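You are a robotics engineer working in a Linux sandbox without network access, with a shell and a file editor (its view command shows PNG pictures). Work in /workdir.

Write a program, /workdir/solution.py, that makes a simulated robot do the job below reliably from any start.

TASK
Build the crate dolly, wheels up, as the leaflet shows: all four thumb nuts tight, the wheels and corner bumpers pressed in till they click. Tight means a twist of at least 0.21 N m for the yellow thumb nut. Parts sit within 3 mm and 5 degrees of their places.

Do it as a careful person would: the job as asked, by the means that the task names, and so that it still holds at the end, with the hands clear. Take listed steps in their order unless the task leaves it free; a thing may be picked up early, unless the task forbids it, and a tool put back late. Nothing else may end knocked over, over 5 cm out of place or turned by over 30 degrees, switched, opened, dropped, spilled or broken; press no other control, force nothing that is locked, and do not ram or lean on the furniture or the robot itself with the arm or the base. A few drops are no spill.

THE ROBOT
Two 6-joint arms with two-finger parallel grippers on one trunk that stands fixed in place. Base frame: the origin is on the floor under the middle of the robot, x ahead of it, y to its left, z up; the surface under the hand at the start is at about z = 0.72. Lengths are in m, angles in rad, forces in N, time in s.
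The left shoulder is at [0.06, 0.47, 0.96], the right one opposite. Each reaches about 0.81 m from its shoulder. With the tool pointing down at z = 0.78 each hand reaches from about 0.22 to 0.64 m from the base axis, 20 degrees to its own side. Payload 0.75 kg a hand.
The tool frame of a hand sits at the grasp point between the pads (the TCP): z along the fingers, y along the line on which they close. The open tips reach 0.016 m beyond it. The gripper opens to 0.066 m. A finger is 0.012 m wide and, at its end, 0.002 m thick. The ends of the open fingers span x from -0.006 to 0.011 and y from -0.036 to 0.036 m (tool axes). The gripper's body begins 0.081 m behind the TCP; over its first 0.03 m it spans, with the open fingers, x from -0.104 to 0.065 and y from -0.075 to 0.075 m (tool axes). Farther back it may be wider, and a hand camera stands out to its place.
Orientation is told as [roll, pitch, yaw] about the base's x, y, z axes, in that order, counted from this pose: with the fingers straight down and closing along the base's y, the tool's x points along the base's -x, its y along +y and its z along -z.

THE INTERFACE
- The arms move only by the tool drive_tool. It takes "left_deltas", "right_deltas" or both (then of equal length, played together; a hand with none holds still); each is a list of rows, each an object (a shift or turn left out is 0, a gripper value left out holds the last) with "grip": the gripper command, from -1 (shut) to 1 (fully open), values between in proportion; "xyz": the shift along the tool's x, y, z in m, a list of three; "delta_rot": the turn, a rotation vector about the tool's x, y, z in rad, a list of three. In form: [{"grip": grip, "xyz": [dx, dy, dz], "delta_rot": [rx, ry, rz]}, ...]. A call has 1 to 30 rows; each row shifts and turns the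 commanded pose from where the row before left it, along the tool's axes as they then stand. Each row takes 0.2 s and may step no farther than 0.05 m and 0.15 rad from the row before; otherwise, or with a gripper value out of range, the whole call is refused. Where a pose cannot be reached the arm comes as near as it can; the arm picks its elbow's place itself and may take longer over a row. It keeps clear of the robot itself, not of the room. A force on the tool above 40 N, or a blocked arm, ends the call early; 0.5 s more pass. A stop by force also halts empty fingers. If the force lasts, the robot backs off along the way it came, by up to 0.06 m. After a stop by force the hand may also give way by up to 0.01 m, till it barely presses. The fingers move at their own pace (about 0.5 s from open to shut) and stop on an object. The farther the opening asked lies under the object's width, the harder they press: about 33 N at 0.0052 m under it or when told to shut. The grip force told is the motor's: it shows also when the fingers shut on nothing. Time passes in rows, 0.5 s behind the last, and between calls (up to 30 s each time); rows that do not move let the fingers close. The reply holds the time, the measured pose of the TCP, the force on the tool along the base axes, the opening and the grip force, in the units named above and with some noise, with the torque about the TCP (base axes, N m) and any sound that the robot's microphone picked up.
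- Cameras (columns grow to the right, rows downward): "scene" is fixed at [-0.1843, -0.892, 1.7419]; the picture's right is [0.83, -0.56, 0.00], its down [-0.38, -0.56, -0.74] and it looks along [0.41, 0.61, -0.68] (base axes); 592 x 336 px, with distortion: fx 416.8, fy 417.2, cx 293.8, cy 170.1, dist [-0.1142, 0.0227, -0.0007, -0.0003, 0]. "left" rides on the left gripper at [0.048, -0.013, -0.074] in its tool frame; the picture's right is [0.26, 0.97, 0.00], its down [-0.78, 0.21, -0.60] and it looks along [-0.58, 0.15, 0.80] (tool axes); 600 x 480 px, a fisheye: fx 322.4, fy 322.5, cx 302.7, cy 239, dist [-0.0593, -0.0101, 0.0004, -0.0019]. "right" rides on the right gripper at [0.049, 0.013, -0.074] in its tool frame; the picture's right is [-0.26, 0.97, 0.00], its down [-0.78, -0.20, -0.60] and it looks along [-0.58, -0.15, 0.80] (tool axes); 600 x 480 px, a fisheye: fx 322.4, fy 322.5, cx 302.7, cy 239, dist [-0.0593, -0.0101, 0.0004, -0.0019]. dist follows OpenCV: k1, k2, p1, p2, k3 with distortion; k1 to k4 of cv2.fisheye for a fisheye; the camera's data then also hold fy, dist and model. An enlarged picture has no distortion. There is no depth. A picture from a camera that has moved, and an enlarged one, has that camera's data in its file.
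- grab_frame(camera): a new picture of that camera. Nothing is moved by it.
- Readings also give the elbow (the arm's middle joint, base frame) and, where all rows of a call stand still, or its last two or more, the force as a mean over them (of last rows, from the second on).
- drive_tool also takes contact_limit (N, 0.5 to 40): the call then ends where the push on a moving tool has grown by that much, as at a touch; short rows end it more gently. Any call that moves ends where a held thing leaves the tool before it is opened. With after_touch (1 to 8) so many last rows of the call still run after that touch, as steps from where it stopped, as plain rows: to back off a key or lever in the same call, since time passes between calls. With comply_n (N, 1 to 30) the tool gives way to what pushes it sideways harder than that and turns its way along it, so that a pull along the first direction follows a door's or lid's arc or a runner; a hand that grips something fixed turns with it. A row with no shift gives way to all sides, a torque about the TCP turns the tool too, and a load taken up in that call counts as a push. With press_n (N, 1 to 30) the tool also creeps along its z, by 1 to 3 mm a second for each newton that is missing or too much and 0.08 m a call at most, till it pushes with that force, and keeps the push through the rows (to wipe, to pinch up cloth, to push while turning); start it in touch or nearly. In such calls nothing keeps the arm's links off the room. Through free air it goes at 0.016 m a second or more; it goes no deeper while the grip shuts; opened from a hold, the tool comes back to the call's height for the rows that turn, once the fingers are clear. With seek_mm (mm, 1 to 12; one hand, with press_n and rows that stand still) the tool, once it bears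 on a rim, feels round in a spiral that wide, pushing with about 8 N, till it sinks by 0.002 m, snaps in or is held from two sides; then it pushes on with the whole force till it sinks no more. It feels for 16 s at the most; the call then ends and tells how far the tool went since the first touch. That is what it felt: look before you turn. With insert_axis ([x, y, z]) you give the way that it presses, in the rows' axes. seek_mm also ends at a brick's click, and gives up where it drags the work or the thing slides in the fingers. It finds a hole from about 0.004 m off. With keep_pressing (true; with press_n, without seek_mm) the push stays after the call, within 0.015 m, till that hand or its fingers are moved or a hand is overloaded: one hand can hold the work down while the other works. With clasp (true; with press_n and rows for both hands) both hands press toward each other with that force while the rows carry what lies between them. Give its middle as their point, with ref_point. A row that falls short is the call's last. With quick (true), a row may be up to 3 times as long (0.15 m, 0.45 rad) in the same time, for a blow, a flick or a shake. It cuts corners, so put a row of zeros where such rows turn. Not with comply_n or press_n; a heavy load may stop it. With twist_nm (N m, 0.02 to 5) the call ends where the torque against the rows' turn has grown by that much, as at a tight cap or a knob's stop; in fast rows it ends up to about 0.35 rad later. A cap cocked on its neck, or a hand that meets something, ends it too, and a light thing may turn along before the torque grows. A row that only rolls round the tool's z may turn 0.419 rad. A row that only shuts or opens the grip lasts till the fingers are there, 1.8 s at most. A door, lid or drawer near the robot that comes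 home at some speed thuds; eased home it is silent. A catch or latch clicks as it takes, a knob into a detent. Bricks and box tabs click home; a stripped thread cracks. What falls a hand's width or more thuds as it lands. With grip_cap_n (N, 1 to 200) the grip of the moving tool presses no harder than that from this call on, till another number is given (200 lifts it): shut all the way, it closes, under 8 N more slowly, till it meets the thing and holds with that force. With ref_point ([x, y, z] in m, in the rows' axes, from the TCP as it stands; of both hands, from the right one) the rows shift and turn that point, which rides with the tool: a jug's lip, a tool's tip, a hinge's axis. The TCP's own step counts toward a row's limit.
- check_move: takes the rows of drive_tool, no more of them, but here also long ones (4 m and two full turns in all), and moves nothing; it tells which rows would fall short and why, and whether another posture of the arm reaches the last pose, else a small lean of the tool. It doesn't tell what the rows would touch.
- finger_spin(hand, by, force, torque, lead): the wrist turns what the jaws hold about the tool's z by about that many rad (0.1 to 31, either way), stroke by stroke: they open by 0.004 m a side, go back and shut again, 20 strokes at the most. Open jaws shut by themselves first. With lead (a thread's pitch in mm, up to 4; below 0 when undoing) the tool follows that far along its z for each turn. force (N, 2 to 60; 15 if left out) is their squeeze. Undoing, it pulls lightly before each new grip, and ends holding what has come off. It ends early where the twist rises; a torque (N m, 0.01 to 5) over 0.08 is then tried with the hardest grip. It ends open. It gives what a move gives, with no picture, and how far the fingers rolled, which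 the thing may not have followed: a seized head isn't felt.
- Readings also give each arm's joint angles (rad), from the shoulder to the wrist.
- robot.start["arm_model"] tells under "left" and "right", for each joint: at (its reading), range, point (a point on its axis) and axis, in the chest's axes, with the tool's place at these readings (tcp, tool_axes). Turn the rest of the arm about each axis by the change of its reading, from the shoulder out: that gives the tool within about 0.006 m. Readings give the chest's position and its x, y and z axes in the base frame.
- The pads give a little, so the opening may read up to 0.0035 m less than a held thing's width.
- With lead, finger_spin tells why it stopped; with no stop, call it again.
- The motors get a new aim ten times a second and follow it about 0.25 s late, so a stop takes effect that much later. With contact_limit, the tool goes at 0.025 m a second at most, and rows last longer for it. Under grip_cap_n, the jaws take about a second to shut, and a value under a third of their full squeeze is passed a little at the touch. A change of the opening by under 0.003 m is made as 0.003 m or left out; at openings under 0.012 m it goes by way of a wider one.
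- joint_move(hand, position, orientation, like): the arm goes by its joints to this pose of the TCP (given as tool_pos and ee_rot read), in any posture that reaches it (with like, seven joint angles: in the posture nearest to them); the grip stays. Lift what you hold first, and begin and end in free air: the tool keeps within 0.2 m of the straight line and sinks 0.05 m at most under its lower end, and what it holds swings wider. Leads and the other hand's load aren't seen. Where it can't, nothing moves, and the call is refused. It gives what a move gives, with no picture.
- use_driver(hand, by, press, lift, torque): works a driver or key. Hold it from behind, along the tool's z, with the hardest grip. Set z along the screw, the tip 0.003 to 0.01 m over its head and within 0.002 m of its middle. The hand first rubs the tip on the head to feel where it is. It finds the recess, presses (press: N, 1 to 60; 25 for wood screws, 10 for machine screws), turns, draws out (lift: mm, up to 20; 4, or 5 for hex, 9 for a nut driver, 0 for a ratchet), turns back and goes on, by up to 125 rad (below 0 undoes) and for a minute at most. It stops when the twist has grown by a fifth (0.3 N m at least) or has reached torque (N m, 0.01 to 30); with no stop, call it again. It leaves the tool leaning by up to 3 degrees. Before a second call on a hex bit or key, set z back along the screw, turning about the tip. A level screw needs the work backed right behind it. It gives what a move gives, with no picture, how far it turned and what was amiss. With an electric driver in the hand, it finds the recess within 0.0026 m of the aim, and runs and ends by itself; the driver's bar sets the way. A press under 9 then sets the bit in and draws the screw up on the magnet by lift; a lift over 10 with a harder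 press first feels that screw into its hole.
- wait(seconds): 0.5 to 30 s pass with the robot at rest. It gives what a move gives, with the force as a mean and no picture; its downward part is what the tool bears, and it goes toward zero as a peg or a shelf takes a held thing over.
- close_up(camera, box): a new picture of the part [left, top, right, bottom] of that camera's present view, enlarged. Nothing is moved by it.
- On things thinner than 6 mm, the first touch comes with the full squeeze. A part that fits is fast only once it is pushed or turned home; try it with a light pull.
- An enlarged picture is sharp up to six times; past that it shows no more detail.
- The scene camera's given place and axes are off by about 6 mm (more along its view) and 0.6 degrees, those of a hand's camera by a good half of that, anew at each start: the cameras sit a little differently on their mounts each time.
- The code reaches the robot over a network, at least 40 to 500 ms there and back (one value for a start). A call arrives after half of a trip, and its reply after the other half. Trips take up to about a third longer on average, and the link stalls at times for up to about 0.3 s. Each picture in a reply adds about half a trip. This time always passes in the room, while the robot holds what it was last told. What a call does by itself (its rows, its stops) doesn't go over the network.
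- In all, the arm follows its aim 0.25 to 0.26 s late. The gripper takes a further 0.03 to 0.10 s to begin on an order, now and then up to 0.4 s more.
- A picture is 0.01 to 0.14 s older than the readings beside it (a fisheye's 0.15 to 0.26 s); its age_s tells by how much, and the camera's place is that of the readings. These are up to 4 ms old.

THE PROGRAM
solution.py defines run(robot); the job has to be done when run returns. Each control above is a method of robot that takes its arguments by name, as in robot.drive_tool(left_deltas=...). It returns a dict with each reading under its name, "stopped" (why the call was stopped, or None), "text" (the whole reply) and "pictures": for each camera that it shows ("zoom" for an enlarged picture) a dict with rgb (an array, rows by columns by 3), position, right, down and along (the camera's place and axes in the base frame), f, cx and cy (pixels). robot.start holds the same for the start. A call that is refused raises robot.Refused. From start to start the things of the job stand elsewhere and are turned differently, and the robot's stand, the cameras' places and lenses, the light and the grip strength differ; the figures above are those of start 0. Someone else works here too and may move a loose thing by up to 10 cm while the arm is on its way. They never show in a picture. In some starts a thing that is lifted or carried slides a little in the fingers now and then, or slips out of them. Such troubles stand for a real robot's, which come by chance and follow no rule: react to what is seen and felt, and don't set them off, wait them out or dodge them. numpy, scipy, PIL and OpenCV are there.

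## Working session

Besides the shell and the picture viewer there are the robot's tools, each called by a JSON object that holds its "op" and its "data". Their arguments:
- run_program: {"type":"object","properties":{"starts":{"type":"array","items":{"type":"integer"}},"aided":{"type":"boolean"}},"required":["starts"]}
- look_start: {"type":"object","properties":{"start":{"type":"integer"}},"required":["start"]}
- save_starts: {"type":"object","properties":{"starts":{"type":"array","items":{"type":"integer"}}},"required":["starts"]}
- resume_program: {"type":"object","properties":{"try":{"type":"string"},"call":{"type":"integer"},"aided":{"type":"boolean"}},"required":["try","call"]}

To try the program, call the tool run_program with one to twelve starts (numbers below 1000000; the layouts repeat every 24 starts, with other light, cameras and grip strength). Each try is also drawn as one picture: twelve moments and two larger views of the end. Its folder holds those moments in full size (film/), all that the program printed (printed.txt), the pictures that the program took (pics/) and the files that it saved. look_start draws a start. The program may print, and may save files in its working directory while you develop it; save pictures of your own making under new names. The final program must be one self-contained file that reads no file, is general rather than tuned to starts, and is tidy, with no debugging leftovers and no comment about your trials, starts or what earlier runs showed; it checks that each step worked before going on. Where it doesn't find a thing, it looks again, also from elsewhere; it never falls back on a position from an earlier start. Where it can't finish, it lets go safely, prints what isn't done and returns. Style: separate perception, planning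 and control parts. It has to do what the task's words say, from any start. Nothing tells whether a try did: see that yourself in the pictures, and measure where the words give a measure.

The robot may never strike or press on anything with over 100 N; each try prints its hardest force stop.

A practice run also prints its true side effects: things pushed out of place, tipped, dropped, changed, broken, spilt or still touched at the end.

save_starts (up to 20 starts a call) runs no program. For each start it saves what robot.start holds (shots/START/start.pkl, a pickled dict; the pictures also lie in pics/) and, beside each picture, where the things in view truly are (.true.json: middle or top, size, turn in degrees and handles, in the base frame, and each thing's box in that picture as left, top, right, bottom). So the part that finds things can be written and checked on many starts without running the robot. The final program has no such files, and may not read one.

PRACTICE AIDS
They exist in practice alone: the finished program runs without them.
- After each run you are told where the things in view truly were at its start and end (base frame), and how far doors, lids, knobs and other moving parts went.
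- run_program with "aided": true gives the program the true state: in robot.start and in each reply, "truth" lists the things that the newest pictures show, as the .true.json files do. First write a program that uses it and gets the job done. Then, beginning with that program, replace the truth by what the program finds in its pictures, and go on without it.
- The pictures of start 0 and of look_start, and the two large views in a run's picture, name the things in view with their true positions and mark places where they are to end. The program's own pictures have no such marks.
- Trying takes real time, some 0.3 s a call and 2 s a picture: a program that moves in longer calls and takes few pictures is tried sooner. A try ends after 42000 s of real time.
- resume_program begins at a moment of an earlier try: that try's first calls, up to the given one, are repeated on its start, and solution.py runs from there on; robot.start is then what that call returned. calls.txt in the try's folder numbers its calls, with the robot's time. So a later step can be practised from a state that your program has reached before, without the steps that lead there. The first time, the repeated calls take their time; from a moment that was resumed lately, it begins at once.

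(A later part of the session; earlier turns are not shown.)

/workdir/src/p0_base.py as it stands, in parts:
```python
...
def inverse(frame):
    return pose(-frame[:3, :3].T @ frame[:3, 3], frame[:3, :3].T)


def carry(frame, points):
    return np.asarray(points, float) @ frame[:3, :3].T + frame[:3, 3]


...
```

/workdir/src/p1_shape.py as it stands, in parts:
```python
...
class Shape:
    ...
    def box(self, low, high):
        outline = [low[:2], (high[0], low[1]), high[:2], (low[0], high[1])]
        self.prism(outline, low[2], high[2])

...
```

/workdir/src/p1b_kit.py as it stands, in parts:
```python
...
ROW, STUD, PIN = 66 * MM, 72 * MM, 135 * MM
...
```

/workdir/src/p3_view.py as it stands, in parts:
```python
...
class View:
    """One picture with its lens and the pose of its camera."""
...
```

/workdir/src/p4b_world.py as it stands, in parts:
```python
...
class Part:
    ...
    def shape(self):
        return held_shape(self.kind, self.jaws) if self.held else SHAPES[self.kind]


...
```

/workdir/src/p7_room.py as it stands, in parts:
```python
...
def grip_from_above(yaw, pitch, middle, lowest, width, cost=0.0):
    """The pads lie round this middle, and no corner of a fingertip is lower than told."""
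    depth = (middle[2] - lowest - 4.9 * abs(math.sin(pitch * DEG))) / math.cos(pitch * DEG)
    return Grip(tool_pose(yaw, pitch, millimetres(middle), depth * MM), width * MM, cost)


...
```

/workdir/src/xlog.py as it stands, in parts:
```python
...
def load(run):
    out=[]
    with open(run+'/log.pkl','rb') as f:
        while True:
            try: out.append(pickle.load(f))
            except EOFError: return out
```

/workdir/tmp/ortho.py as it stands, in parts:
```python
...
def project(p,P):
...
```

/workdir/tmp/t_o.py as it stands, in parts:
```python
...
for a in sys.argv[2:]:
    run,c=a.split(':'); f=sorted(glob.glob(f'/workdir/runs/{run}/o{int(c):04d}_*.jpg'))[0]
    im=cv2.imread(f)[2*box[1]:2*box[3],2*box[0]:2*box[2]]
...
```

```bash
cd /workdir; cat src/p10_job.py src/p7_room.py
```

```text
from p9_work import *
from devlog import checkpoint  #D
from contextlib import suppress
# ======================================================================
# The job
# ======================================================================

class Scout(Skill):
    """Looks over the table from above."""

    PLACES = [(0.02, 0.12), (None, 0.10), (None, 0.30), (None, 0.50),
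              (0.04, 0.50), (0.02, 0.30), (0.17, 0.30), (0.18, 0.50)]

    def points(self, side):
        """Points to look at on one side: over the mat, beside it, and along the table's front."""
        x, y = self.world.mat[:2, 3]
        sign = 1 if side == "left" else -1
        return [np.array([TABLE_LOW[0] + 0.1 if ahead is None else x + ahead, y + sign * aside, MAT_TOP])
                for ahead, aside in self.PLACES]

    def view(self, point, kinds=KINDS[1:], thorough=False, away=0.24, swing=0.0):
        """Scan the table round a point, with the hand on that side if it can see there."""
        nearer = self.rig.hands["left" if point[1] > self.world.mat[1, 3] else "right"]
        for hand in (nearer, nearer.other):
            tool = viewpoint(hand, point, away, swing)
            if tool is not None:
                hand.grip(FULL_WIDTH)
                self.mover.travel(hand, tool)
                self.sight.scan(self.sight.look(hand), kinds, thorough)
                return

    def survey(self):
        for side in ("right", "left"):
            for point in self.points(side):
                with suppress(Trouble):
                    self.view(point)

    def search(self, kind, attempt):
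        """Look for missing parts, first where one was seen last, and each time from another side."""
        on_deck = [self.world.deck[:3, 3] + (0.06 * sx, 0.1 * sy, 0) for sx, sy in CORNERS]
        points = self.points("left") + self.points("right") + on_deck
        last = self.world.last_seen.get(kind)
        if last is not None:
            last = np.r_[last[:2], MAT_TOP]
            points = [last] + sorted(points, key=lambda point: distance(point, last))
        missing = self.world.missing(kind)
        for point in points:
            self.view(point, [kind], True, (0.22, 0.19, 0.26)[attempt % 3], (0.0, 0.9, -0.9)[attempt % 3])
            if self.world.missing(kind) < missing:
                return True
        return False

    def find_deck(self):
        """Look for the deck from above: near where it was, and then wherever its colour shows."""
        views = [View(self.rig.robot.grab_frame(camera="scene")["pictures"]["scene"])]
        self.world.deck_found = True
        for side, hand in self.rig.hands.items():
            self.mover.travel(hand, viewpoint(hand, self.points(side)[0], 0.3))
            views.append(self.sight.take(hand))
            self.sight.anchor(views[-1], "mat")
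            if self.sight.regain_deck(views[-1], self.world.deck):
                return
        deck = find_deck(views)
        resting = self.world.mat @ resting_deck((inverse(self.world.mat) @ deck)[:2, 3])
        guess = twisted(resting, np.r_[0, 0, 0, 0, 0, turn_vector(deck @ inverse(resting))[2]])
        if not self.sight.regain_deck(views[-1], guess):
            raise Trouble("the deck does not show")


class Job:
    MOST_STEPS, MOST_TROUBLES, MOST_IMPASSES = 150, 40, 6

    def __init__(self, robot):
        self.rig = Rig(robot)
        self.world = World(self.rig.belief)
        self.sight = Sight(self.rig, self.world)
        self.mover = Mover(self.rig, self.world)
        self.planner = Planner(self.rig.hands, self.world)
        self.scout, self.carrying, self.nudging, self.screwing, self.pressing, self.shifting = (
            skill(self.rig, self.world, self.sight, self.mover)
            for skill in (Scout, Carrying, Nudging, Screwing, Pressing, Shifting))
        self.searches = Counter()
        self.troubles = self.unloadings = 0

    def begin(self):
        self.sight.place_deck_and_mat(self.rig.robot.start["pictures"])
        for hand in self.rig.hands.values():
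            hand.restart()
        self.scout.survey()

    def build(self):
        for _ in range(self.MOST_STEPS):
            if not self.world.stages() or self.troubles >= self.MOST_TROUBLES:
                return
            checkpoint(self)  #D
            step = None
            try:
                if self.tidy_up() or self.find_missing():
                    continue
                step, self.unloadings = self.planner.next_step(self.world.stages()), 0
                note("STEP", describe(step))  #D
                if step:
                    self.planner.nudges += isinstance(step, Nudge)
                    self.skill_for(step).run(step)
                    self.planner.impasses *= not getattr(step, "seat", None)
                elif self.planner.impasses < self.MOST_IMPASSES:
                    self.reconsider()
                else:
                    return
            except (Trouble, ValueError) as trouble:  #D
            #R except (Trouble, ValueError):
                note("TROUBLE", trouble, "" if isinstance(trouble, Trouble) else __import__("traceback").format_exc())  #D
                self.troubles += 1
                if step:
                    self.planner.blame(step)

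    def skill_for(self, step):
        if isinstance(step, Fasten):
            return self.screwing if step.seat.kind == "nut" else self.pressing
        return {Carry: self.carrying, Nudge: self.nudging, Shift: self.shifting}[type(step)]

    def reconsider(self):
        """With no step in sight: look anew, in turn at the parts that are needed and at the whole table."""
        self.planner.relent()
        if self.planner.impasses % 2:
            for part in self.world.loose():
                part.score *= 0.8
            for part in self.world.loose(self.world.stages()[0][0].kind):
                self.scout.view(np.r_[self.world.frame(part)[:2, 3], MAT_TOP], [part.kind], True, 0.2)
        else:
            for part in self.world.loose():
                self.world.forget(part)
            self.searches.clear()
            self.scout.survey()

    def tidy_up(self):
        """Deal with what a failed step has left: a lost load, a lost deck, a load that is still held."""
        for hand in self.rig.hands.values():
            if hand.load and not hand.holds_load():
                self.world.lose(hand.load)
                hand.load = None
                return True
        if not self.world.deck_found:
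            self.scout.find_deck()
            return True
        for hand in self.rig.hands.values():
            if hand.load:
                self.unload(hand)
                return True
        return False

    def unload(self, hand):
        """Put the load down at a free spot; failing that twice, just where it is."""
        self.unloadings += 1
        step = self.planner.spot_for_load(hand) if self.unloadings < 3 else None
        if step:
            self.carrying.put_down(hand, step.spot)
        else:
            self.carrying.abandon(hand)

    def find_missing(self):
        """Look for parts that are not accounted for; for those of later steps only once."""
        needed = self.world.stages()[0][0].kind
        for kind in KINDS:
            if self.world.missing(kind) > 0 and self.searches[kind] < (4 if kind == needed else 1):
                note("SEARCH", kind, self.searches[kind])  #D
                self.searches[kind] += 1
                if self.scout.search(kind, self.searches[kind] - 1):
                    self.searches[kind] = 0
                return True
        return False

    def finish(self):
        """Let go of what is still held, take the hands clear, and tell what is left to do."""
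        for hand in self.rig.hands.values():
            with suppress(Trouble):
                if hand.load:
                    self.carrying.abandon(hand)
                self.mover.park(hand)
        undone = [str(seat) for seat in self.world.seats if not seat.done]
        silent = [str(seat) for seat in self.world.seats if seat.silent_presses >= Pressing.MOST_PRESSES]
        print("Not done: " + ", ".join(undone) if undone else "The dolly is built.")
        if silent:
            print("Pressed with full force, but not heard to click: " + ", ".join(silent))


def describe(step):  #D
    if isinstance(step, Carry):  #D
        return "carry %s %s %s grip %d cost %.1f to %s" % (step.hand.side, step.part.kind, step.part.local[:3, 3] * 1000, GRIPS[step.part.kind].index(step.grip), step.cost, step.seat.name if step.seat else (step.spot.carrier, step.spot.local[:3, 3] * 1000))  #D
    return "fasten %s %s %s cost %.1f" % (step.hand.side, step.seat.kind, step.seat.name, step.cost) if isinstance(step, Fasten) else str(step)  #D


def run(robot):
    cv2.setNumThreads(1)
    job = Job(robot)
    try:
        job.begin()
        job.build()
    finally:
        job.finish()
from p0_base import *
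from p1b_kit import *
from p2_kin import *
from p4b_world import *
# ======================================================================
# Planning: the room that the hand needs, and ways to hold the parts
# ======================================================================


def outline_points(corners, spacing):
    """Points along a closed outline."""
    corners = np.asarray(corners, float)
    return np.vstack([np.linspace(a, b, math.ceil(np.linalg.norm(b - a) / spacing), endpoint=False)
                      for a, b in zip(corners, np.roll(corners, -1, axis=0))])


def frame_points(x, y, z, spacing):
    return outline_points([(x[0], y[0], z), (x[1], y[0], z), (x[1], y[1], z), (x[0], y[1], z)], spacing)


def finger_points(width, levels=(15.7, 11, 6, 0, -7, -15, -25, -35, -48, -64)):
    sections = np.array([(-64, -29, 29, 7, 34), (-48, -23, 29, 6, 28), (-35, -18, 21, 4.8, 23.3),
                         (15.7, 0.2, 10, 0, 1.8)])
    rings = []
    for z in levels:
        back, front, inner, outer = (np.interp(z, sections[:, 0], column) for column in sections[:, 1:].T)
        rings.append(frame_points((back, front), (inner, outer), z, 6 + (16 - z) / 12))
    one = millimetres(np.vstack(rings)) + (0, width / 2, 0)
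    return np.vstack([one, one * (1, -1, 1)])


def body_points(side):
    """The hand behind the fingers: rail, camera, motor, the block at its back, and the wrist."""
    camera = (0, 26) if side == "right" else (-26, 0)
    boxes = [((-20, 16), (-75, 75), (-70, -96)), ((46, 65), camera, (-72, -92)),
             ((-35, 30), (-20, 20), (-110, -150)), ((-104, -66), (-22, 22), (-92, -135))]
    rings = [frame_points(x, y, z, 19) for x, y, levels in boxes for z in levels]
    return millimetres(np.vstack(rings + [circle(38, z, 10) for z in (-170, -200, -225)]))


BODY_POINTS = {side: body_points(side) for side in ("left", "right")}


class Relief:
    """The height of all that is on the table, grown sideways a little, some more, and widely."""

    CELL = 2 * MM
    LOW, HIGH = np.array([-0.1, -0.9]), np.array([1.0, 0.9])
    TIGHT, ROOMY, WIDE = range(3)

    def __init__(self, world, without=()):
        self.axes = [np.arange(low, high, self.CELL, dtype=np.float32) for low, high in zip(self.LOW, self.HIGH)]
        heights = self.surroundings(world.mat)
        heights[self.axes[0] < TRUNK_FRONT] = TRUNK_TOP
        held = [part for part in world.parts if part.held]
        for body in (world.body("mat"), *world.bodies(without=(*without, *held))):
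            for solid in body.shape.solids:
                self.draw(heights, solid, body.frame)
        self.maps = [cv2.dilate(heights, cv2.getStructuringElement(cv2.MORPH_ELLIPSE, (size, size)))
                     for size in (3, 7, 11)]
        x, y = self.grid(inverse(world.mat))
        self.maps[self.WIDE] = np.maximum(self.maps[self.WIDE], np.float32(TABLE_TOP + CLUTTER * (np.abs(y) > 0.48)))
        x, y = self.grid(np.eye(4))
        for chain in world.belief.chains.values():
            self.maps[self.WIDE][np.hypot(x - chain.shoulder[0], y - chain.shoulder[1]) < 0.09] = chain.shoulder[2]

    def grid(self, frame):
        x, y = self.axes[0][:, None], self.axes[1][None, :]
        return [a * x + b * y + (c * MAT_TOP + d) for a, b, c, d in frame[:2].astype(np.float32)]

    def surroundings(self, mat):
        """The table, with the leaflet and the crates that stand behind the mat."""
        x, y = self.grid(inverse(mat))
        behind = x - np.where((y > 0.03) & (y < 0.46), 0.208, 0.27)
        return (TABLE_TOP + np.clip(5 * behind, 0, 0.4)).astype(np.float32)

    def draw(self, heights, solid, frame):
        corners = carry(frame, solid.corners)[:, :2]
        low = np.maximum(np.floor((corners.min(0) - self.LOW) / self.CELL).astype(int), 0)
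        high = np.maximum(np.ceil((corners.max(0) - self.LOW) / self.CELL).astype(int) + 1, 0)
        window = tuple(slice(a, b) for a, b in zip(low, high))
        x, y = self.axes[0][window[0], None], self.axes[1][None, window[1]]
        top, bottom = np.full(heights[window].shape, np.inf), np.full(heights[window].shape, -np.inf)
        for a, b, c, d in solid.planes @ inverse(frame):
            level = (0.5 * self.CELL * math.hypot(a, b) - d - a * x - b * y) / (c if abs(c) > 1e-6 else 1e-6)
            if c > -1e-6:
                top = np.minimum(top, level)
            else:
                bottom = np.maximum(bottom, level)
        heights[window] = np.where(top >= bottom, np.maximum(top, heights[window]), heights[window])

    def gaps(self, frames, points, grown):
        """For each frame, the least height of the points that ride on it over what is below them."""
        placed = frames[..., :3, :3] @ points.T + frames[..., :3, 3:]
        rows, columns = (np.clip((placed[..., k, :] - self.LOW[k]) / self.CELL + 0.5, 0, len(self.axes[k]) - 1)
                         .astype(np.int32) for k in (0, 1))
        return (placed[..., 2, :] - self.maps[grown][rows, columns]).min(-1)

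    def crowding(self, frames, points, least):
        """A cost for small things that come near others; endless where they would touch."""
        tight, roomy = (self.gaps(frames, points, grown) for grown in (self.TIGHT, self.ROOMY))
        return np.where(tight < least, np.inf, 1.5 * ramp(roomy, least, least - 5 * MM))


def tool_pose(yaw, pitch, tips=(0, 0, 0), depth=0.0):
    """The fingertips pass this point by the depth; a pitch leans the hand to the side of its camera."""
    axes = about_z(yaw * DEG) @ about_y(-pitch * DEG) @ DOWN
    return pose(tips - axes @ (TIP_MIDDLE, 0, TIP - depth), axes)


class Grip:
    """A way to hold a part: the tool's pose in the part's frame, and the width between the pads."""

    def __init__(self, tool, width, cost=0.0):
        self.tool, self.width, self.cost = tool, width, cost
        self.opening = min(width + 15 * MM, FULL_WIDTH)
        self.fingers = np.vstack([finger_points(self.opening), finger_points(width, (15.7, 11))])


def grip_from_above(yaw, pitch, middle, lowest, width, cost=0.0):
    """The pads lie round this middle, and no corner of a fingertip is lower than told."""
    depth = (middle[2] - lowest - 4.9 * abs(math.sin(pitch * DEG))) / math.cos(pitch * DEG)
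    return Grip(tool_pose(yaw, pitch, millimetres(middle), depth * MM), width * MM, cost)


def turning_grips(height, width, depth):
    """Grips for a round part that lies on its side or upside down."""
    return [Grip(tool_pose(0, side * pitch, (0, 0, height * MM), reach * MM), width * MM, 1.0)
            for side in (1, -1) for pitch, reach in ((45, 3), (90, 5), (135, depth))]


def make_grips():
    pitches = (0, 8, 16, 24, 31, 38, 45, -12, -24)
    upright = pose(axes=Z_TO_X.T)
    return {
        "brace": [grip_from_above(-90, pitch, (0, y, 4), 1.5, 39.8, y / 40)
                  for y in (0, 25) for pitch in pitches[:5]],
        "fork": [grip_from_above(yaw, pitch, (0, -3, 27), 20, 32.6, cost)
                 for yaw, cost in ((-90, 0), (90, 1)) for pitch in pitches],
        "nut": [grip_from_above(0, pitch, (0, 0, 11), lowest, 29.4, cost)
                for lowest, cost in ((3, 0), (7, 1.5)) for pitch in pitches] + turning_grips(11, 29.4, 0),
        "bumper": [grip_from_above(0, pitch, (0, 0, 12), lowest, 36, cost)
                   for lowest, cost in ((5, 0), (9, 1.5)) for pitch in pitches] + turning_grips(10.5, 36, 4),
        "wheel": [Grip(upright @ tool_pose(90, 0, (0, 0, reach * MM)), 20.2 * MM, cost)
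                  for reach, cost in ((11, 0), (15, 1))]
                 + [Grip(tool_pose(0, pitch, depth=6 * MM), 2 * WHEEL_RADIUS, 0.5) for pitch in range(-85, 91, 5)],
    }


def spins(count):
    return np.array([pose(axes=about_z(2 * math.pi * k / count)) for k in range(count)])


def skews(middle):
    """Small turns of the hand about this point of a part, which the closing jaws then force on the part."""
    return [twisted(np.eye(4), np.array([0, 0, 0, 0, roll, yaw]) * DEG, middle)
            for roll in (-13, 0, 13) for yaw in (-18, 0, 18) if roll or yaw]


def edge_skews():
    """Turns of the hand about the lower edge of a brace that leans on something, to come at it level."""
    turns = [twisted(np.eye(4), (0, 0, 0, 0, -side * roll * DEG, 0), millimetres((side * 19.9, 0, 4)))
             for side in (1, -1) for roll in (14, 28)]
    return [shifted(frame, rise * EZ) @ spin for frame in turns for rise in (1.5 * MM, 4 * MM) for spin in spins(2)]


def plain_grips(kind):
    """The tool's poses in the usual grips, all round the part."""
    turns = SYMMETRIES[kind][::2 if len(SYMMETRIES[kind]) > 2 else 1]
    return (turns[:, None] @ np.array([grip.tool for grip in GRIPS[kind] if grip.cost < 1])).reshape(-1, 4, 4)


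CLUTTER = 45 * MM
GRIPS = make_grips()
SYMMETRIES = {"brace": spins(2), "fork": spins(1), "nut": spins(24), "bumper": spins(24),
              "wheel": np.concatenate([spins(24), spins(24) @ pose(axes=DOWN)])}
PICK_TURNS = dict(SYMMETRIES, fork=np.array([np.eye(4), *skews(millimetres((0, -3, 27)))]),
                  brace=np.array([*spins(2), *edge_skews()]))
PLAIN_GRIPS = {kind: plain_grips(kind) for kind in KINDS}
```

```bash
cd /workdir; cat > tmp/lv.sh <<'E'
#!/bin/bash
# lv.sh RUN A B [grep -v pattern]
awk -v a=$2 -v b=$3 '$1>=a && $1<=b' /workdir/runs/$1/x.txt | grep -v -E "${4:-anchor}" | cut -c1-${5:-130} | awk '{k=$1" "$2; if($2=="refit" && k==p){next}; p=k; print}'
E
chmod +x tmp/lv.sh; tmp/lv.sh 023_start73 80 104 lower; echo; tmp/lv.sh 023_start77 171 300 'anchor|refit|MISS'
```

```text
81   anchor deck 0.74 480 [-0.4 -1.   0.   0.2 -0.2  3.2] 
81   refit brace 0.68 202 [ 0.2  0.1 -0.   0.8  0.6 -0.3]
83   anchor deck 0.77 475 [ 0.1  1.6 -0.   2.2 -0.2  1.3] 
83   refit brace 0.67 201 [ 0.  -0.  -0.  -1.3 -3.  -0.6]
89   lined up [-2.  -1.5 -5.3 -2.4  0.7  2.8]
91   anchor deck 0.75 474 [-0.   1.2  0.2  0.5 -0.   2. ] 
91   refit brace 0.66 200 [-0.  -0.   0.   0.   0.2 -0. ]
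97   lined up [-1.8 -0.  -2.7 -2.   1.9  6.4]
102   anchor deck 0.57 457 [ 0.5  0.4  0.2 -0.9 -4.9  0.8] 
102   refit brace 0.84 177 [-0.1 -1.2  0.1 -1.2  2.7  0.3]
102   down [1.2 3.  6. ] [-20.  -13.5   8.6]
102   MISS 1 offset [-0.5  0.5  0. ] drift [-0. -0. -0.] landing [1.1 0.5 3. ]
104   anchor deck 0.69 482 [-1.7  0.3  0.3 -0.7  5.8 -4.1] doubt 1
104   refit brace 0.71 206 [  0.    1.4  -0.2 -12.2  -5.2  -1.6]

171   deck at [ 1.   0.4  1.4 -1.3  8.  -7.5] from [-94.4  21.9]
171 CHECKPOINT t=357 cpu=27
171 STEP carry left brace [-12.9 -90.7   4.8] grip 3 cost 2.8 to far
173 go right 15 [ 305.  -500.   955.7] lean 0 q [-1.2 -3.2 22.7  0.5 11.5 -1.3] miss [-0.1 -2.7  1.2 -5.4  9.8 -2.3]
174 go left 18 [433.5 -49.5 816.8] lean 24 q [-8.4 10.3  7.6 -3.4 10.8  8.5] miss [-0.8 -0.6  0.7 -4.1 -2.5  0.3]
181   at grip [ 1.3 -0.7  3.1  1.1 -2.3 -0.5]
182   gripped 39.60 33.40
184 go left 7 [515.2  40.6 805.4] lean 24 q [-6.3 10.4  8.  -4.  11.3 10.7] miss [  2.5  -5.    7.  -13.7  -5.4  -1.5]
195   lined up [ 0.6 -0.9  1.8  1.2 -1.2  1.2]
196   lower 20.50 lag 5.99 [-14.7  12.4   3.4]
197   down [ 2.9 26.5  5.3] [-14.7  12.4   3.4]
203   lined up [-0.3 -0.2 -0.3  1.3 -0.4  3.2]
204   lower 20.50 lag 5.83 [-6.   6.1  5.9]
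205   down [ 0.7 26.6  5.8] [-6.   6.1  5.9]
210   lined up [ 0.3 -0.2  1.3 -1.4 -3.4 -7.9]
211   lower 20.50 lag 5.71 [-15.9  10.7   7.2]
212   down [ 1.6 26.6  9.3] [-15.9  10.7   7.2]
219   lined up [ 0.   0.3 -0.5 -0.8  1.7 -1. ]
220   lower 20.50 lag -3.03 [-12.    9.2   0.9]
221   lower 12.67 lag 0.92 [ 3.1 -1.8  1.3]
222   lower 4.83 lag 0.02 [ 3.6 -1.   1. ]
223   lower -3.00 lag 7.60 [-2.9  4.6  7.8]
224   down [ 0.3  4.7 10.2] [-2.9  4.6  7.8]
227   lined up [-0.1  0.2 -0.9 -3.7  5.1  3.3]
228   lower 20.50 lag 1.95 [ 2.9 -1.9  1.6]
229   lower 12.67 lag 2.36 [ 3.1 -1.6  0.8]
230   lower 4.83 lag 0.34 [-1.4  1.8  1.3]
231   lower -3.00 lag 7.78 [-5.7  5.9  8.9]
232   down [1.7 4.8 7. ] [-5.7  5.9  8.9]
234   lined up [ 0.1  0.  -1.1  4.9  3.8 -1.4]
235   lower 20.50 lag 5.04 [-17.   13.6   4.6]
236   down [ 0.9 25.8 13.1] [-17.   13.6   4.6]
241   lined up [-0.1  0.1 -0.1 -1.   1.9  3.8]
242   lower 20.50 lag 1.89 [-7.7  5.   1.2]
243   lower 12.67 lag 2.12 [ 1.9 -2.   1.2]
244   lower 4.83 lag 2.21 [ 5.  -3.2  0.2]
245   lower -3.00 lag 7.64 [-3.7  3.6  7. ]
246   down [1.4 4.8 4.3] [-3.7  3.6  7. ]
254   lined up [ 1.   0.   0.8 -1.3 -2.1 -1.3]
255   lower 20.50 lag 6.10 [ 1.5 -1.9  1.8]
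256   down [ 3.9 26.8 14.2] [ 1.5 -1.9  1.8]
256 TROUBLE the far brace does not go on 
256 CHECKPOINT t=484 cpu=37
257 go left 8 [436.6  39.9 811.9] lean 24 q [-7.3  7.8 12.8 -4.3  8.8 10.8] miss [ 1.6  0.7  2.5 -3.3  0.3  7.5]
264 CHECKPOINT t=497 cpu=37
264 STEP carry left brace [-10.2  -1.2   4.6] grip 7 cost 2.3 to far
266 go left 4 [436.7  61.9 815.8] lean 16 q [-7.4  7.4 12.9 -2.7  9.4  9.6] miss [-0.7  0.4 -3.7  4.4  9.2  0.2]
275   at grip [-0.6 -1.   0.7 -0.3 -2.   2. ]
276   gripped 39.60 33.20
278 go left 8 [515.4  63.7 807.9] lean 16 q [-6.3 10.2  7.9 -2.7 12.3 10.1] miss [  3.9  -6.1   6.4 -14.8  -8.7  -2.4]
289   lined up [-0.2  0.2  1.   1.8  0.8  1.4]
290   lower 20.50 lag -0.61 [ 1.8 -0.5  0. ]
291   lower 12.67 lag 0.06 [ 3.5 -2.1  2.1]
292   lower 4.83 lag -0.44 [-8.8  5.9  1.8]
293   lower -3.00 lag 4.97 [ 7.  -2.1  7.3]
294   down [ 0.9  2.4 12.8] [ 7.  -2.1  7.3]
297   verify brace far [1.2 0.5 4.2]
297 CHECKPOINT t=544 cpu=40
297 STEP carry left fork [-55.2 258.7  -0. ] grip 0 cost 1.1 to far left
299 go left 15 [493.3 275.5 806.6] lean 1 q [-4.1  6.1 15.4 -0.1  9.8 -4.1] miss [-0.6  1.2 -3.3  3.7  7.1  1. ]
```

```bash
cd /workdir; grep STEP runs/023_start79/x.txt | head -24 | cut -c1-140;  tmp/lv.sh 023_start79 181 205 ; tmp/lv.sh 023_start79 268 400 'anchor|refit|MISS'
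```

```text
36 STEP carry left brace [-135.3  172.8    9.6] grip 2 cost 2.1 to near
72 STEP carry left nut [-195.7  191.8   -7. ] grip 0 cost 0.1 to ('mat', array([ 20., 275.,   0.]))
89 STEP carry left nut [-199.5   60.6   -6.7] grip 0 cost 0.4 to ('mat', array([100., 385.,   0.]))
112 STEP carry right brace [-135.  -173.3    9.6] grip 2 cost 4.6 to ('deck', array([-12., -90.,   4.]))
131 STEP carry right fork [ -50.6 -235.3    0.8] grip 0 cost 1.0 to ('mat', array([  60., -385.,    0.]))
152 STEP Shift(station=(-0.094, 0.0), pitch=8)
181 STEP carry left brace [ -9.8 -89.5   5.4] grip 3 cost 2.1 to far
193 STEP carry left brace [ -4.7 -95.8   4.5] grip 7 cost 3.4 to far
205 STEP carry left brace [ -5.9 -97.4   4.1] grip 4 cost 4.5 to far
215 STEP carry left brace [  -6.1 -101.1    4.3] grip 8 cost 4.7 to far
225 STEP carry right brace [  -6.1 -122.3    4.2] grip 9 cost 6.1 to far
237 STEP carry right brace [  -6.2 -126.9    5.3] grip 4 cost 6.8 to far
246 STEP carry right brace [  -6.4 -126.3    5.4] grip 8 cost 6.9 to far
255 STEP carry left brace [  -6.2 -122.2    4.7] grip 3 cost 7.4 to far
268 STEP None
272 STEP carry left brace [  -6.2 -122.1    3.9] grip 4 cost 4.4 to far
360 STEP carry left brace [-11.9 -43.5   4.3] grip 2 cost 3.5 to far
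417 STEP carry left fork [-43.  464.   -4.2] grip 0 cost 1.5 to far left
445 STEP carry right fork [  62.1 -384.3   -0.1] grip 0 cost 1.8 to far right
476 STEP carry right fork [  71.3 -258.3    0.7] grip 0 cost 2.9 to near right
507 STEP carry left fork [116.1 238.6   0.3] grip 1 cost 3.2 to near left
540 STEP carry left nut [ 19.7 273.6  -0.2] grip 0 cost 0.7 to far left
567 STEP fasten left nut far left cost 0.0
675 STEP carry right nut [ -64.2 -325.8   -0.9] grip 0 cost 1.1 to near right
181   deck at [0.9 1.2 0.2 0.4 5.5 0.4] from [-94.2  -0.1]
181 CHECKPOINT t=325 cpu=24
181 STEP carry left brace [ -9.8 -89.5   5.4] grip 3 cost 2.1 to far
183 go right 15 [ 305.  -500.   955.7] lean 0 q [-1.2 -3.  22.5 -0.2 12.3 -1.2] miss [ 1.1 -0.5  2.3 -2.5  1.7  0.4]
184 go left 19 [395.7 -63.3 816.4] lean 24 q [-9.1  9.5  9.2 -3.8 10.   8. ] miss [ 1.  -1.3  1.  -4.1  0.3  4.5]
185   refit brace 0.61 195 [  4.5  -5.9  -0.9  -4.5   1.4 -17.3]
187   refit brace 0.59 204 [ 0.3 -0.4  4.5 -1.5 -2.9 -1.7]
190   at grip [ 0.6  0.7  0.2  0.5 -2.7 -0.4]
191   gripped 42.60 33.30
193 TROUBLE the fingers did not close on the brace 
193 CHECKPOINT t=354 cpu=25
193 STEP carry left brace [ -4.7 -95.8   4.5] grip 7 cost 3.4 to far
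194 go left 4 [399.2 -46.8 815.3] lean 16 q [-9.2  9.6  8.6 -2.4 11.2  7.3] miss [ 0.4 -0.3 -0.7 -1.4  2.4 -4.7]
195   refit brace 0.53 223 [-0.4 -2.1  3.7 -6.2 -0.6 21.2]
197   refit brace 0.52 251 [-0.8  0.4  4.1 -2.8 -4.5 -3. ]
202   at grip [ 0.3  0.1 -0.3 -0.6 -0.4  1.6]
203   gripped 42.80 33.20
205 TROUBLE the fingers did not close on the brace 
205 CHECKPOINT t=375 cpu=25
205 STEP carry left brace [ -5.9 -97.4   4.1] grip 4 cost 4.5 to far
268 TROUBLE the fingers did not close on the brace 
268 CHECKPOINT t=507 cpu=31
268 STEP None
270 go left 23 [305.  500.  955.7] lean 0 q [ 1.4 -3.1 22.6 -0.6 12.1  1.4] miss [ 1.   0.   1.3 -0.4 -2.8  1.6]
271 go right 16 [ 394.3 -114.7  832.4] lean 0 q [ 8.2  6.1 14.4 -0.3 11.3  4.1] miss [ 1.1  1.  -0.3  0.6  0.3  2.3]
272 ADMIT brace 0.49 [676.7 -31.8 725.5] tilt 2 []
272 CHECKPOINT t=519 cpu=32
272 STEP carry left brace [  -6.2 -122.1    3.9] grip 4 cost 4.4 to far
273 go right 16 [ 305.  -500.   955.7] lean 0 q [-1.2 -3.  22.5 -0.2 12.4 -1.1] miss [ 0.1 -1.  -0.4 -1.5  1.3  2.2]
274 go left 23 [405.3 -92.2 816.3] lean 31 q [-9.2  9.9  8.8 -4.5  8.7  8.2] miss [ 0.9 -0.5  0.6 -4.7 -0.1  3.6]
283   at grip [ 0.1 -0.2 -0.2 -1.5 -0.9 -1.5]
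284   gripped 40.10 33.00
286 go left 8 [475.3  32.4 811.4] lean 31 q [-6.5  8.5 11.9 -6.2  8.7 12. ] miss [-1.7 -4.   2.7 -5.4 -0.2 -0.1]
294   lined up [ 0.2  0.4  0.1  2.6 -0.1  4.7]
295   lower 20.50 lag 6.09 [-4.4  3.7  8.2]
296   down [ 0.3 27.3  7.7] [-4.4  3.7  8.2]
302   lined up [-0.2 -0.1  0.1 -1.4  1.  -0.4]
303   lower 20.50 lag 5.64 [-6.7  6.9  8.8]
304   down [ 1.9 26.9  8.6] [-6.7  6.9  8.8]
310   lined up [ 0.1 -0.1  1.1 -2.5  0.6 -3.1]
311   lower 20.50 lag 6.29 [-1.4  1.6  5.5]
312   down [ 2.9 27.6 10.6] [-1.4  1.6  5.5]
318   lined up [ 0.3 -0.1  0.7  1.5 -4.  -1.3]
319   lower 20.50 lag 6.43 [ 4.  -0.2  6.7]
320   down [ 1.1 27.4  6.9] [ 4.  -0.2  6.7]
324   lined up [-0.5 -0.1 -0.2  2.  -2.2 -5.3]
325   lower 20.50 lag 6.19 [-1.5  2.8  5.9]
326   down [ 2.  27.2  9.1] [-1.5  2.8  5.9]
334   lined up [ 0.6  0.3 -0.3  0.8 -1.   4.7]
335   lower 20.50 lag 6.60 [-2.5  3.   6.8]
336   down [ 2.3 27.7  8.8] [-2.5  3.   6.8]
344   lined up [-0.5  1.4 -2.1  2.2  2.9  1.7]
345   lower 20.50 lag 6.08 [-5.   5.5  6.8]
346   down [ 2. 27.  6.] [-5.   5.5  6.8]
351   lined up [-0.2  0.4  0.7  0.6 -3.9 -0.7]
352   lower 20.50 lag 6.25 [-11.1   9.3   5.9]
353   down [ 2.2 27.3  8. ] [-11.1   9.3   5.9]
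353 TROUBLE the far brace does not go on 
353 CHECKPOINT t=628 cpu=40
354 go left 6 [400.  -15.  817.7] lean 30 q [-8.3  7.7 13.  -6.1  7.8 10.5] miss [ 2.6 -0.6  2.3 -5.2  1.1 10.2]
360 CHECKPOINT t=639 cpu=41
360 STEP carry left brace [-11.9 -43.5   4.3] grip 2 cost 3.5 to far
361 go left 6 [397.7 -19.6 816.2] lean 16 q [-9.   8.5 10.6 -2.6 10.2  7.3] miss [ 0.2  1.  -2.1  3.6  1.   1.2]
366   at grip [ 0.3 -0.3  0.2 -1.1 -2.3  3.3]
367   gripped 39.50 32.80
369 go left 6 [476.2  26.9 808.6] lean 16 q [-7.3  9.8  8.6 -3.  11.7  8.9] miss [ -0.6  -4.1   5.6 -12.2  -4.1  -4.7]
378   lined up [-0.   0.1  0.7  0.5  0.6 -6. ]
379   lower 20.50 lag 4.55 [ 0.7 -0.4  1.5]
380   down [ 1.3 25.4 20.7] [ 0.7 -0.4  1.5]
383   lined up [-0.2 -0.  -0.3 -0.3  4.5 -3. ]
384   lower 20.50 lag 4.30 [-8.3  8.2  2.6]
385   down [ 1.7 25.5 15.1] [-8.3  8.2  2.6]
393   lined up [ 0.   0.1 -0.1  1.6  2.   3.1]
394   lower 20.50 lag 4.55 [-13.4  11.9   3.6]
395   down [ 1.5 25.9  5.8] [-13.4  11.9   3.6]
399   lined up [ 0.1 -0.5  1.   1.3 -0.3  1.5]
400   lower 20.50 lag 4.91 [-9.7  9.7  4.6]
```

```bash
cd /workdir/tmp; cat > t_o2.py <<'E'
import sys,glob,cv2,numpy as np
ims=[]; box=[int(v) for v in sys.argv[1].split(',')]
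for a in sys.argv[2:]:
    run,c=a.split(':'); fs=glob.glob(f'/workdir/runs/{run}/o{int(c):04d}_*.jpg')
    import os; f=sorted(fs,key=os.path.getmtime)[0]
    im=cv2.imread(f)[2*box[1]:2*box[3],2*box[0]:2*box[2]]
    im=cv2.resize(im,(900,900*im.shape[0]//im.shape[1]),interpolation=cv2.INTER_CUBIC); cv2.putText(im,a[-7:],(10,30),0,1,(0,0,255),2); ims.append(im)
while len(ims)%2: ims.append(ims[0]*0)
cv2.imwrite('a.png',np.vstack([np.hstack(ims[k:k+2]) for k in range(0,len(ims),2)]))
E
python3 t_o2.py 30,20,570,460 023_start79:187 023_start79:197 023_start79:298 023_start77:199; ./lv.sh 023_start79 284 298 x
```

```text
284   gripped 40.10 33.00
286 go left 8 [475.3  32.4 811.4] lean 31 q [-6.5  8.5 11.9 -6.2  8.7 12. ] miss [-1.7 -4.   2.7 -5.4 -0.2 -0.1]
288   anchor deck 0.80 490 [ 1.  -2.   0.  -2.7  3.7 -2.9] doubt 1
288   refit brace 0.63 174 [  0.6   2.3   0.6 -10.2 -12.5  -4.3]
290   anchor deck 0.79 482 [-0.1 -0.3 -0.4  0.1  1.4 -0.4] 
290   refit brace 0.62 178 [-0.1  0.2  0.   0.1 -6.4 -0.4]
294   lined up [ 0.2  0.4  0.1  2.6 -0.1  4.7]
295   lower 20.50 lag 6.09 [-4.4  3.7  8.2]
296   anchor deck 0.77 466 [ 0.1 -0.7  0.  -0.8  1.  -0.7] 
296   refit brace 0.59 174 [-0.   0.2  0.1 -2.6  1.6 -0.2]
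296   down [ 0.3 27.3  7.7] [-4.4  3.7  8.2]
296   MISS 0 offset [0. 0. 0.] drift [-0. -0. -0.] landing [-0.3  0.  27.3]
298   anchor deck 0.79 464 [ 0.1  0.4 -0.1 -0.   0.7  0.6] 
298   refit brace 0.61 176 [ 0.  -0.1 -0.1 -8.2 -4.4  1. ]
```

View /workdir/tmp/a.png

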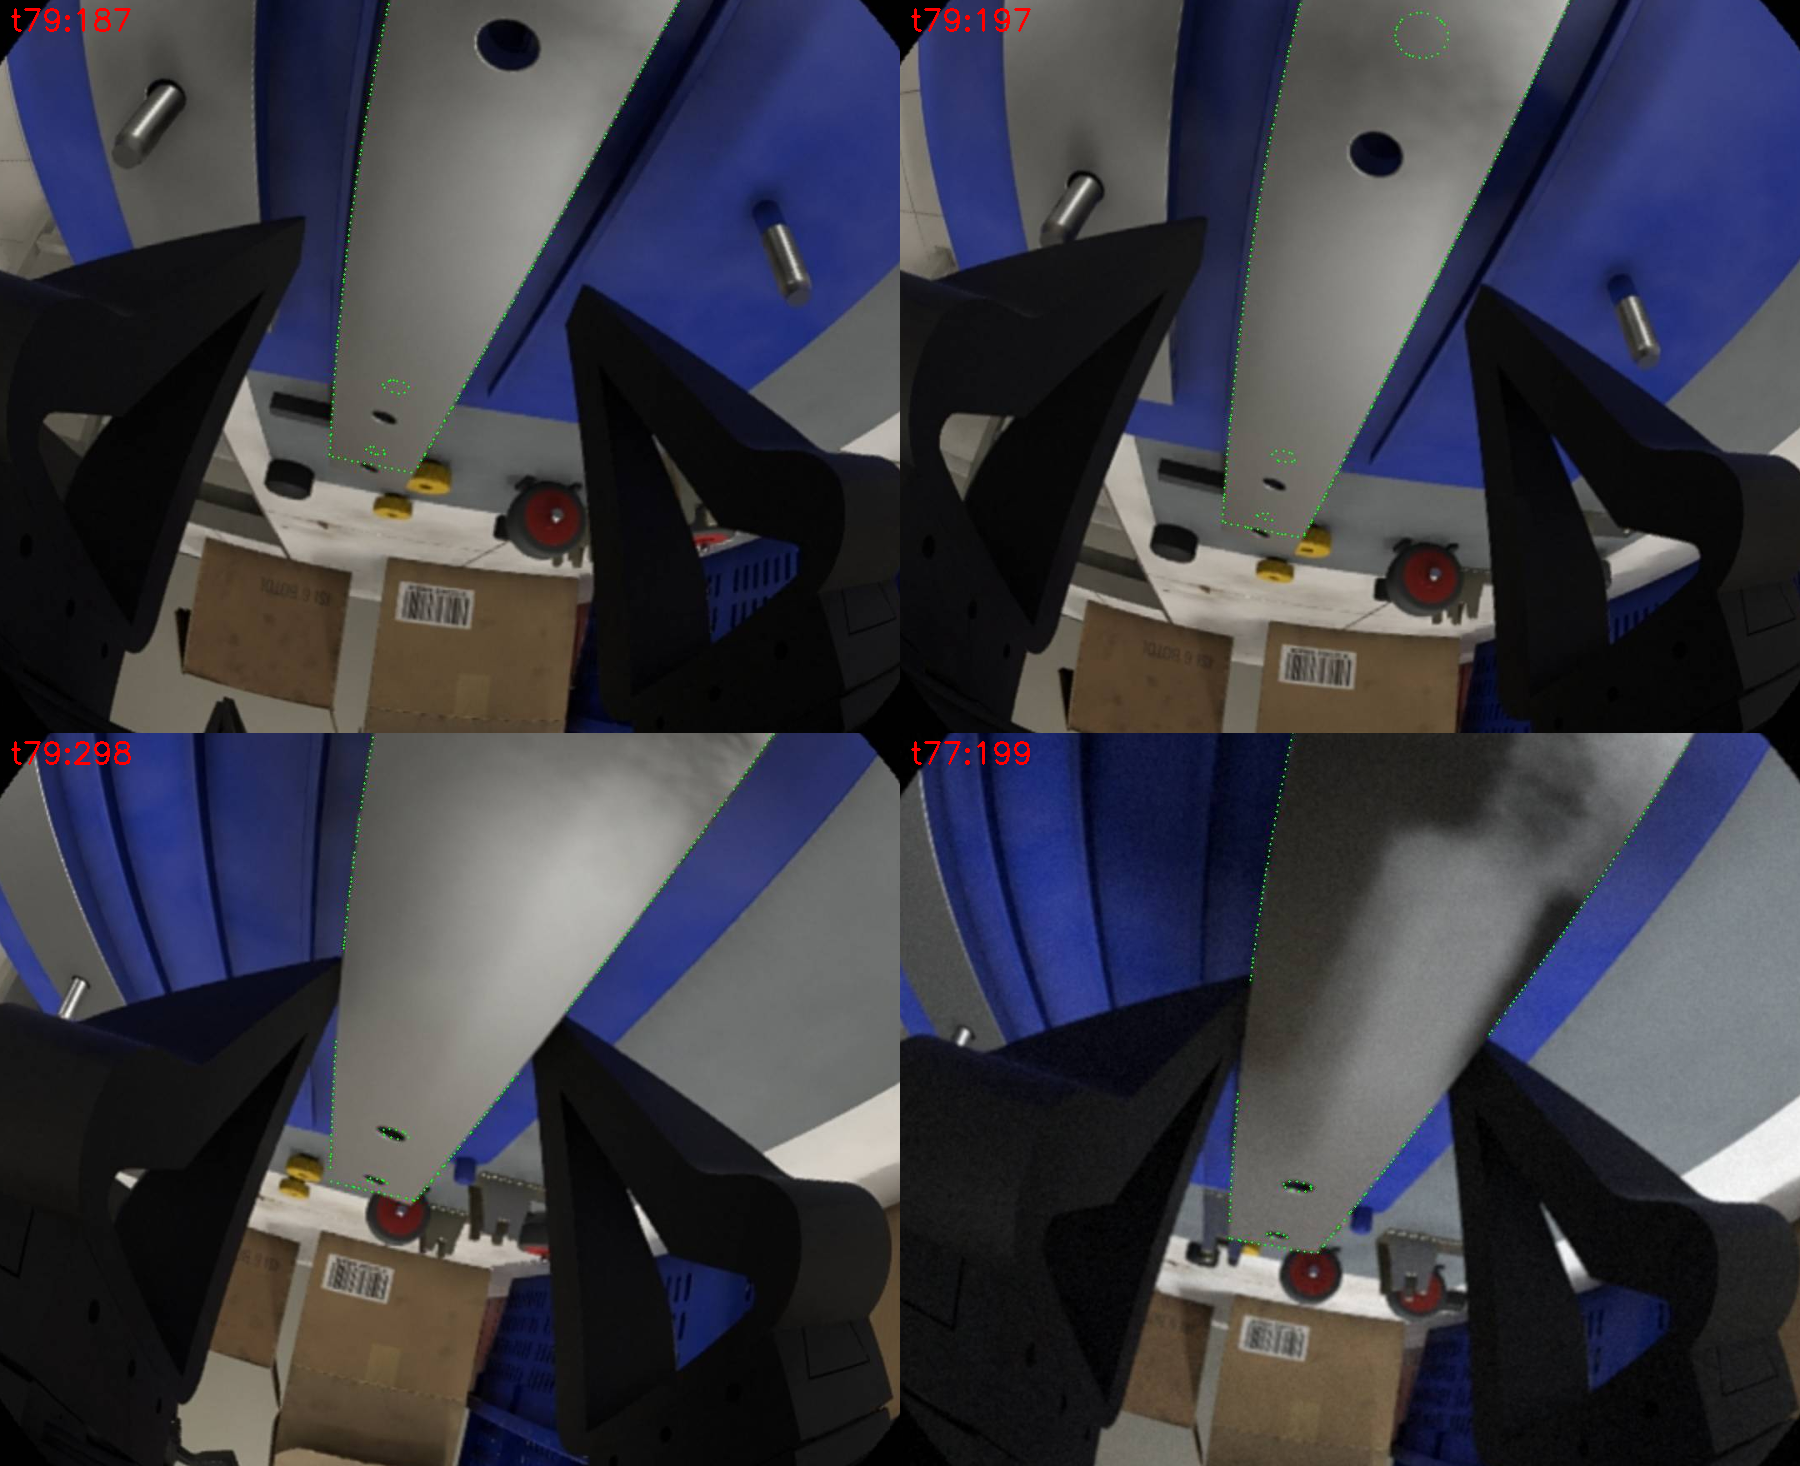

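```bash
cd /workdir/tmp; cat > t_gs.py <<'E'
import sys,glob,re,collections
kind=sys.argv[1]; R=collections.defaultdict(list)
for run in sys.argv[2:]:
  for f in sorted(glob.glob(f'/workdir/runs/{run}_start*/x.txt')):
    cur=None
    for l in open(f):
        w=l.split()
        if len(w)<2: continue
        if w[1]=='STEP':
            cur=None
            if w[2]=='carry' and w[4]==kind and "('" not in l: cur=dict(g=int(w[w.index('grip')+1]),m=0,lean=0,to=w[w.index('to')+1][0])
        elif cur:
            if w[1]=='MISS':
                z=float(re.findall(r'landing \[(.*?)\]',l)[0].split()[2])
                if z>7 or kind!='brace': cur['m']+=1
                else: R[cur['g']].append(cur['to']+str(cur['m'])); cur=None
            elif w[1]=='verify': R[cur['g']].append(cur['to']+str(cur['m'])); cur=None
            elif w[1]=='TROUBLE': R[cur['g']].append(cur['to']+str(cur['m'])+'T') if cur['m'] else 0; cur=None
for g in sorted(R): print(g,len(R[g]),sorted(collections.Counter(R[g]).items()))
E
python3 t_gs.py brace 019 020 021 022 023; python3 - <<'E'
from t_h23 import *
D=pickle.load(open('h23_bumper.pkl','rb'))
for side in ('left','right'):
    e=[e for e in D if e['side']==side][0]; v=View(e['pic']); v.frame=e['mount']
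    for y in (0,25,-25):
        print(side,y,[ (p,v.project(carry(inverse(grip_from_above(-90,p,(0,y,4),1.5,39.8).tool),np.array([[0,STUD,.008]])))[0].round().tolist()) for p in (0,8,16,24,31)])
E
```

```text
0 31 [('f0', 6), ('n0', 22), ('n1', 2), ('n2', 1)]
1 13 [('f0', 3), ('n0', 8), ('n1', 2)]
2 21 [('f0', 10), ('f3', 1), ('f4', 1), ('n0', 6), ('n1', 2), ('n3', 1)]
3 13 [('f0', 8), ('f3', 1), ('n0', 3), ('n1', 1)]
4 1 [('f8T', 1)]
6 2 [('f0', 2)]
7 3 [('f0', 3)]
8 1 [('f0', 1)]
9 10 [('f0', 9), ('f2', 1)]
left 0 [(0, [393.0, -43.0]), (8, [403.0, -47.0]), (16, [414.0, -47.0]), (24, [426.0, -42.0]), (31, [437.0, -30.0])]
left 25 [(0, [368.0, 36.0]), (8, [372.0, 40.0]), (16, [375.0, 48.0]), (24, [377.0, 62.0]), (31, [377.0, 79.0])]
left -25 [(0, [410.0, -93.0]), (8, [423.0, -100.0]), (16, [438.0, -103.0]), (24, [456.0, -101.0]), (31, [475.0, -92.0])]
right 0 [(0, [227.0, -25.0]), (8, [219.0, -27.0]), (16, [211.0, -25.0]), (24, [204.0, -16.0]), (31, [197.0, 0.0])]
right 25 [(0, [254.0, 55.0]), (8, [252.0, 61.0]), (16, [250.0, 70.0]), (24, [250.0, 85.0]), (31, [252.0, 104.0])]
right -25 [(0, [207.0, -82.0]), (8, [195.0, -90.0]), (16, [181.0, -95.0]), (24, [164.0, -96.0]), (31, [144.0, -92.0])]
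```

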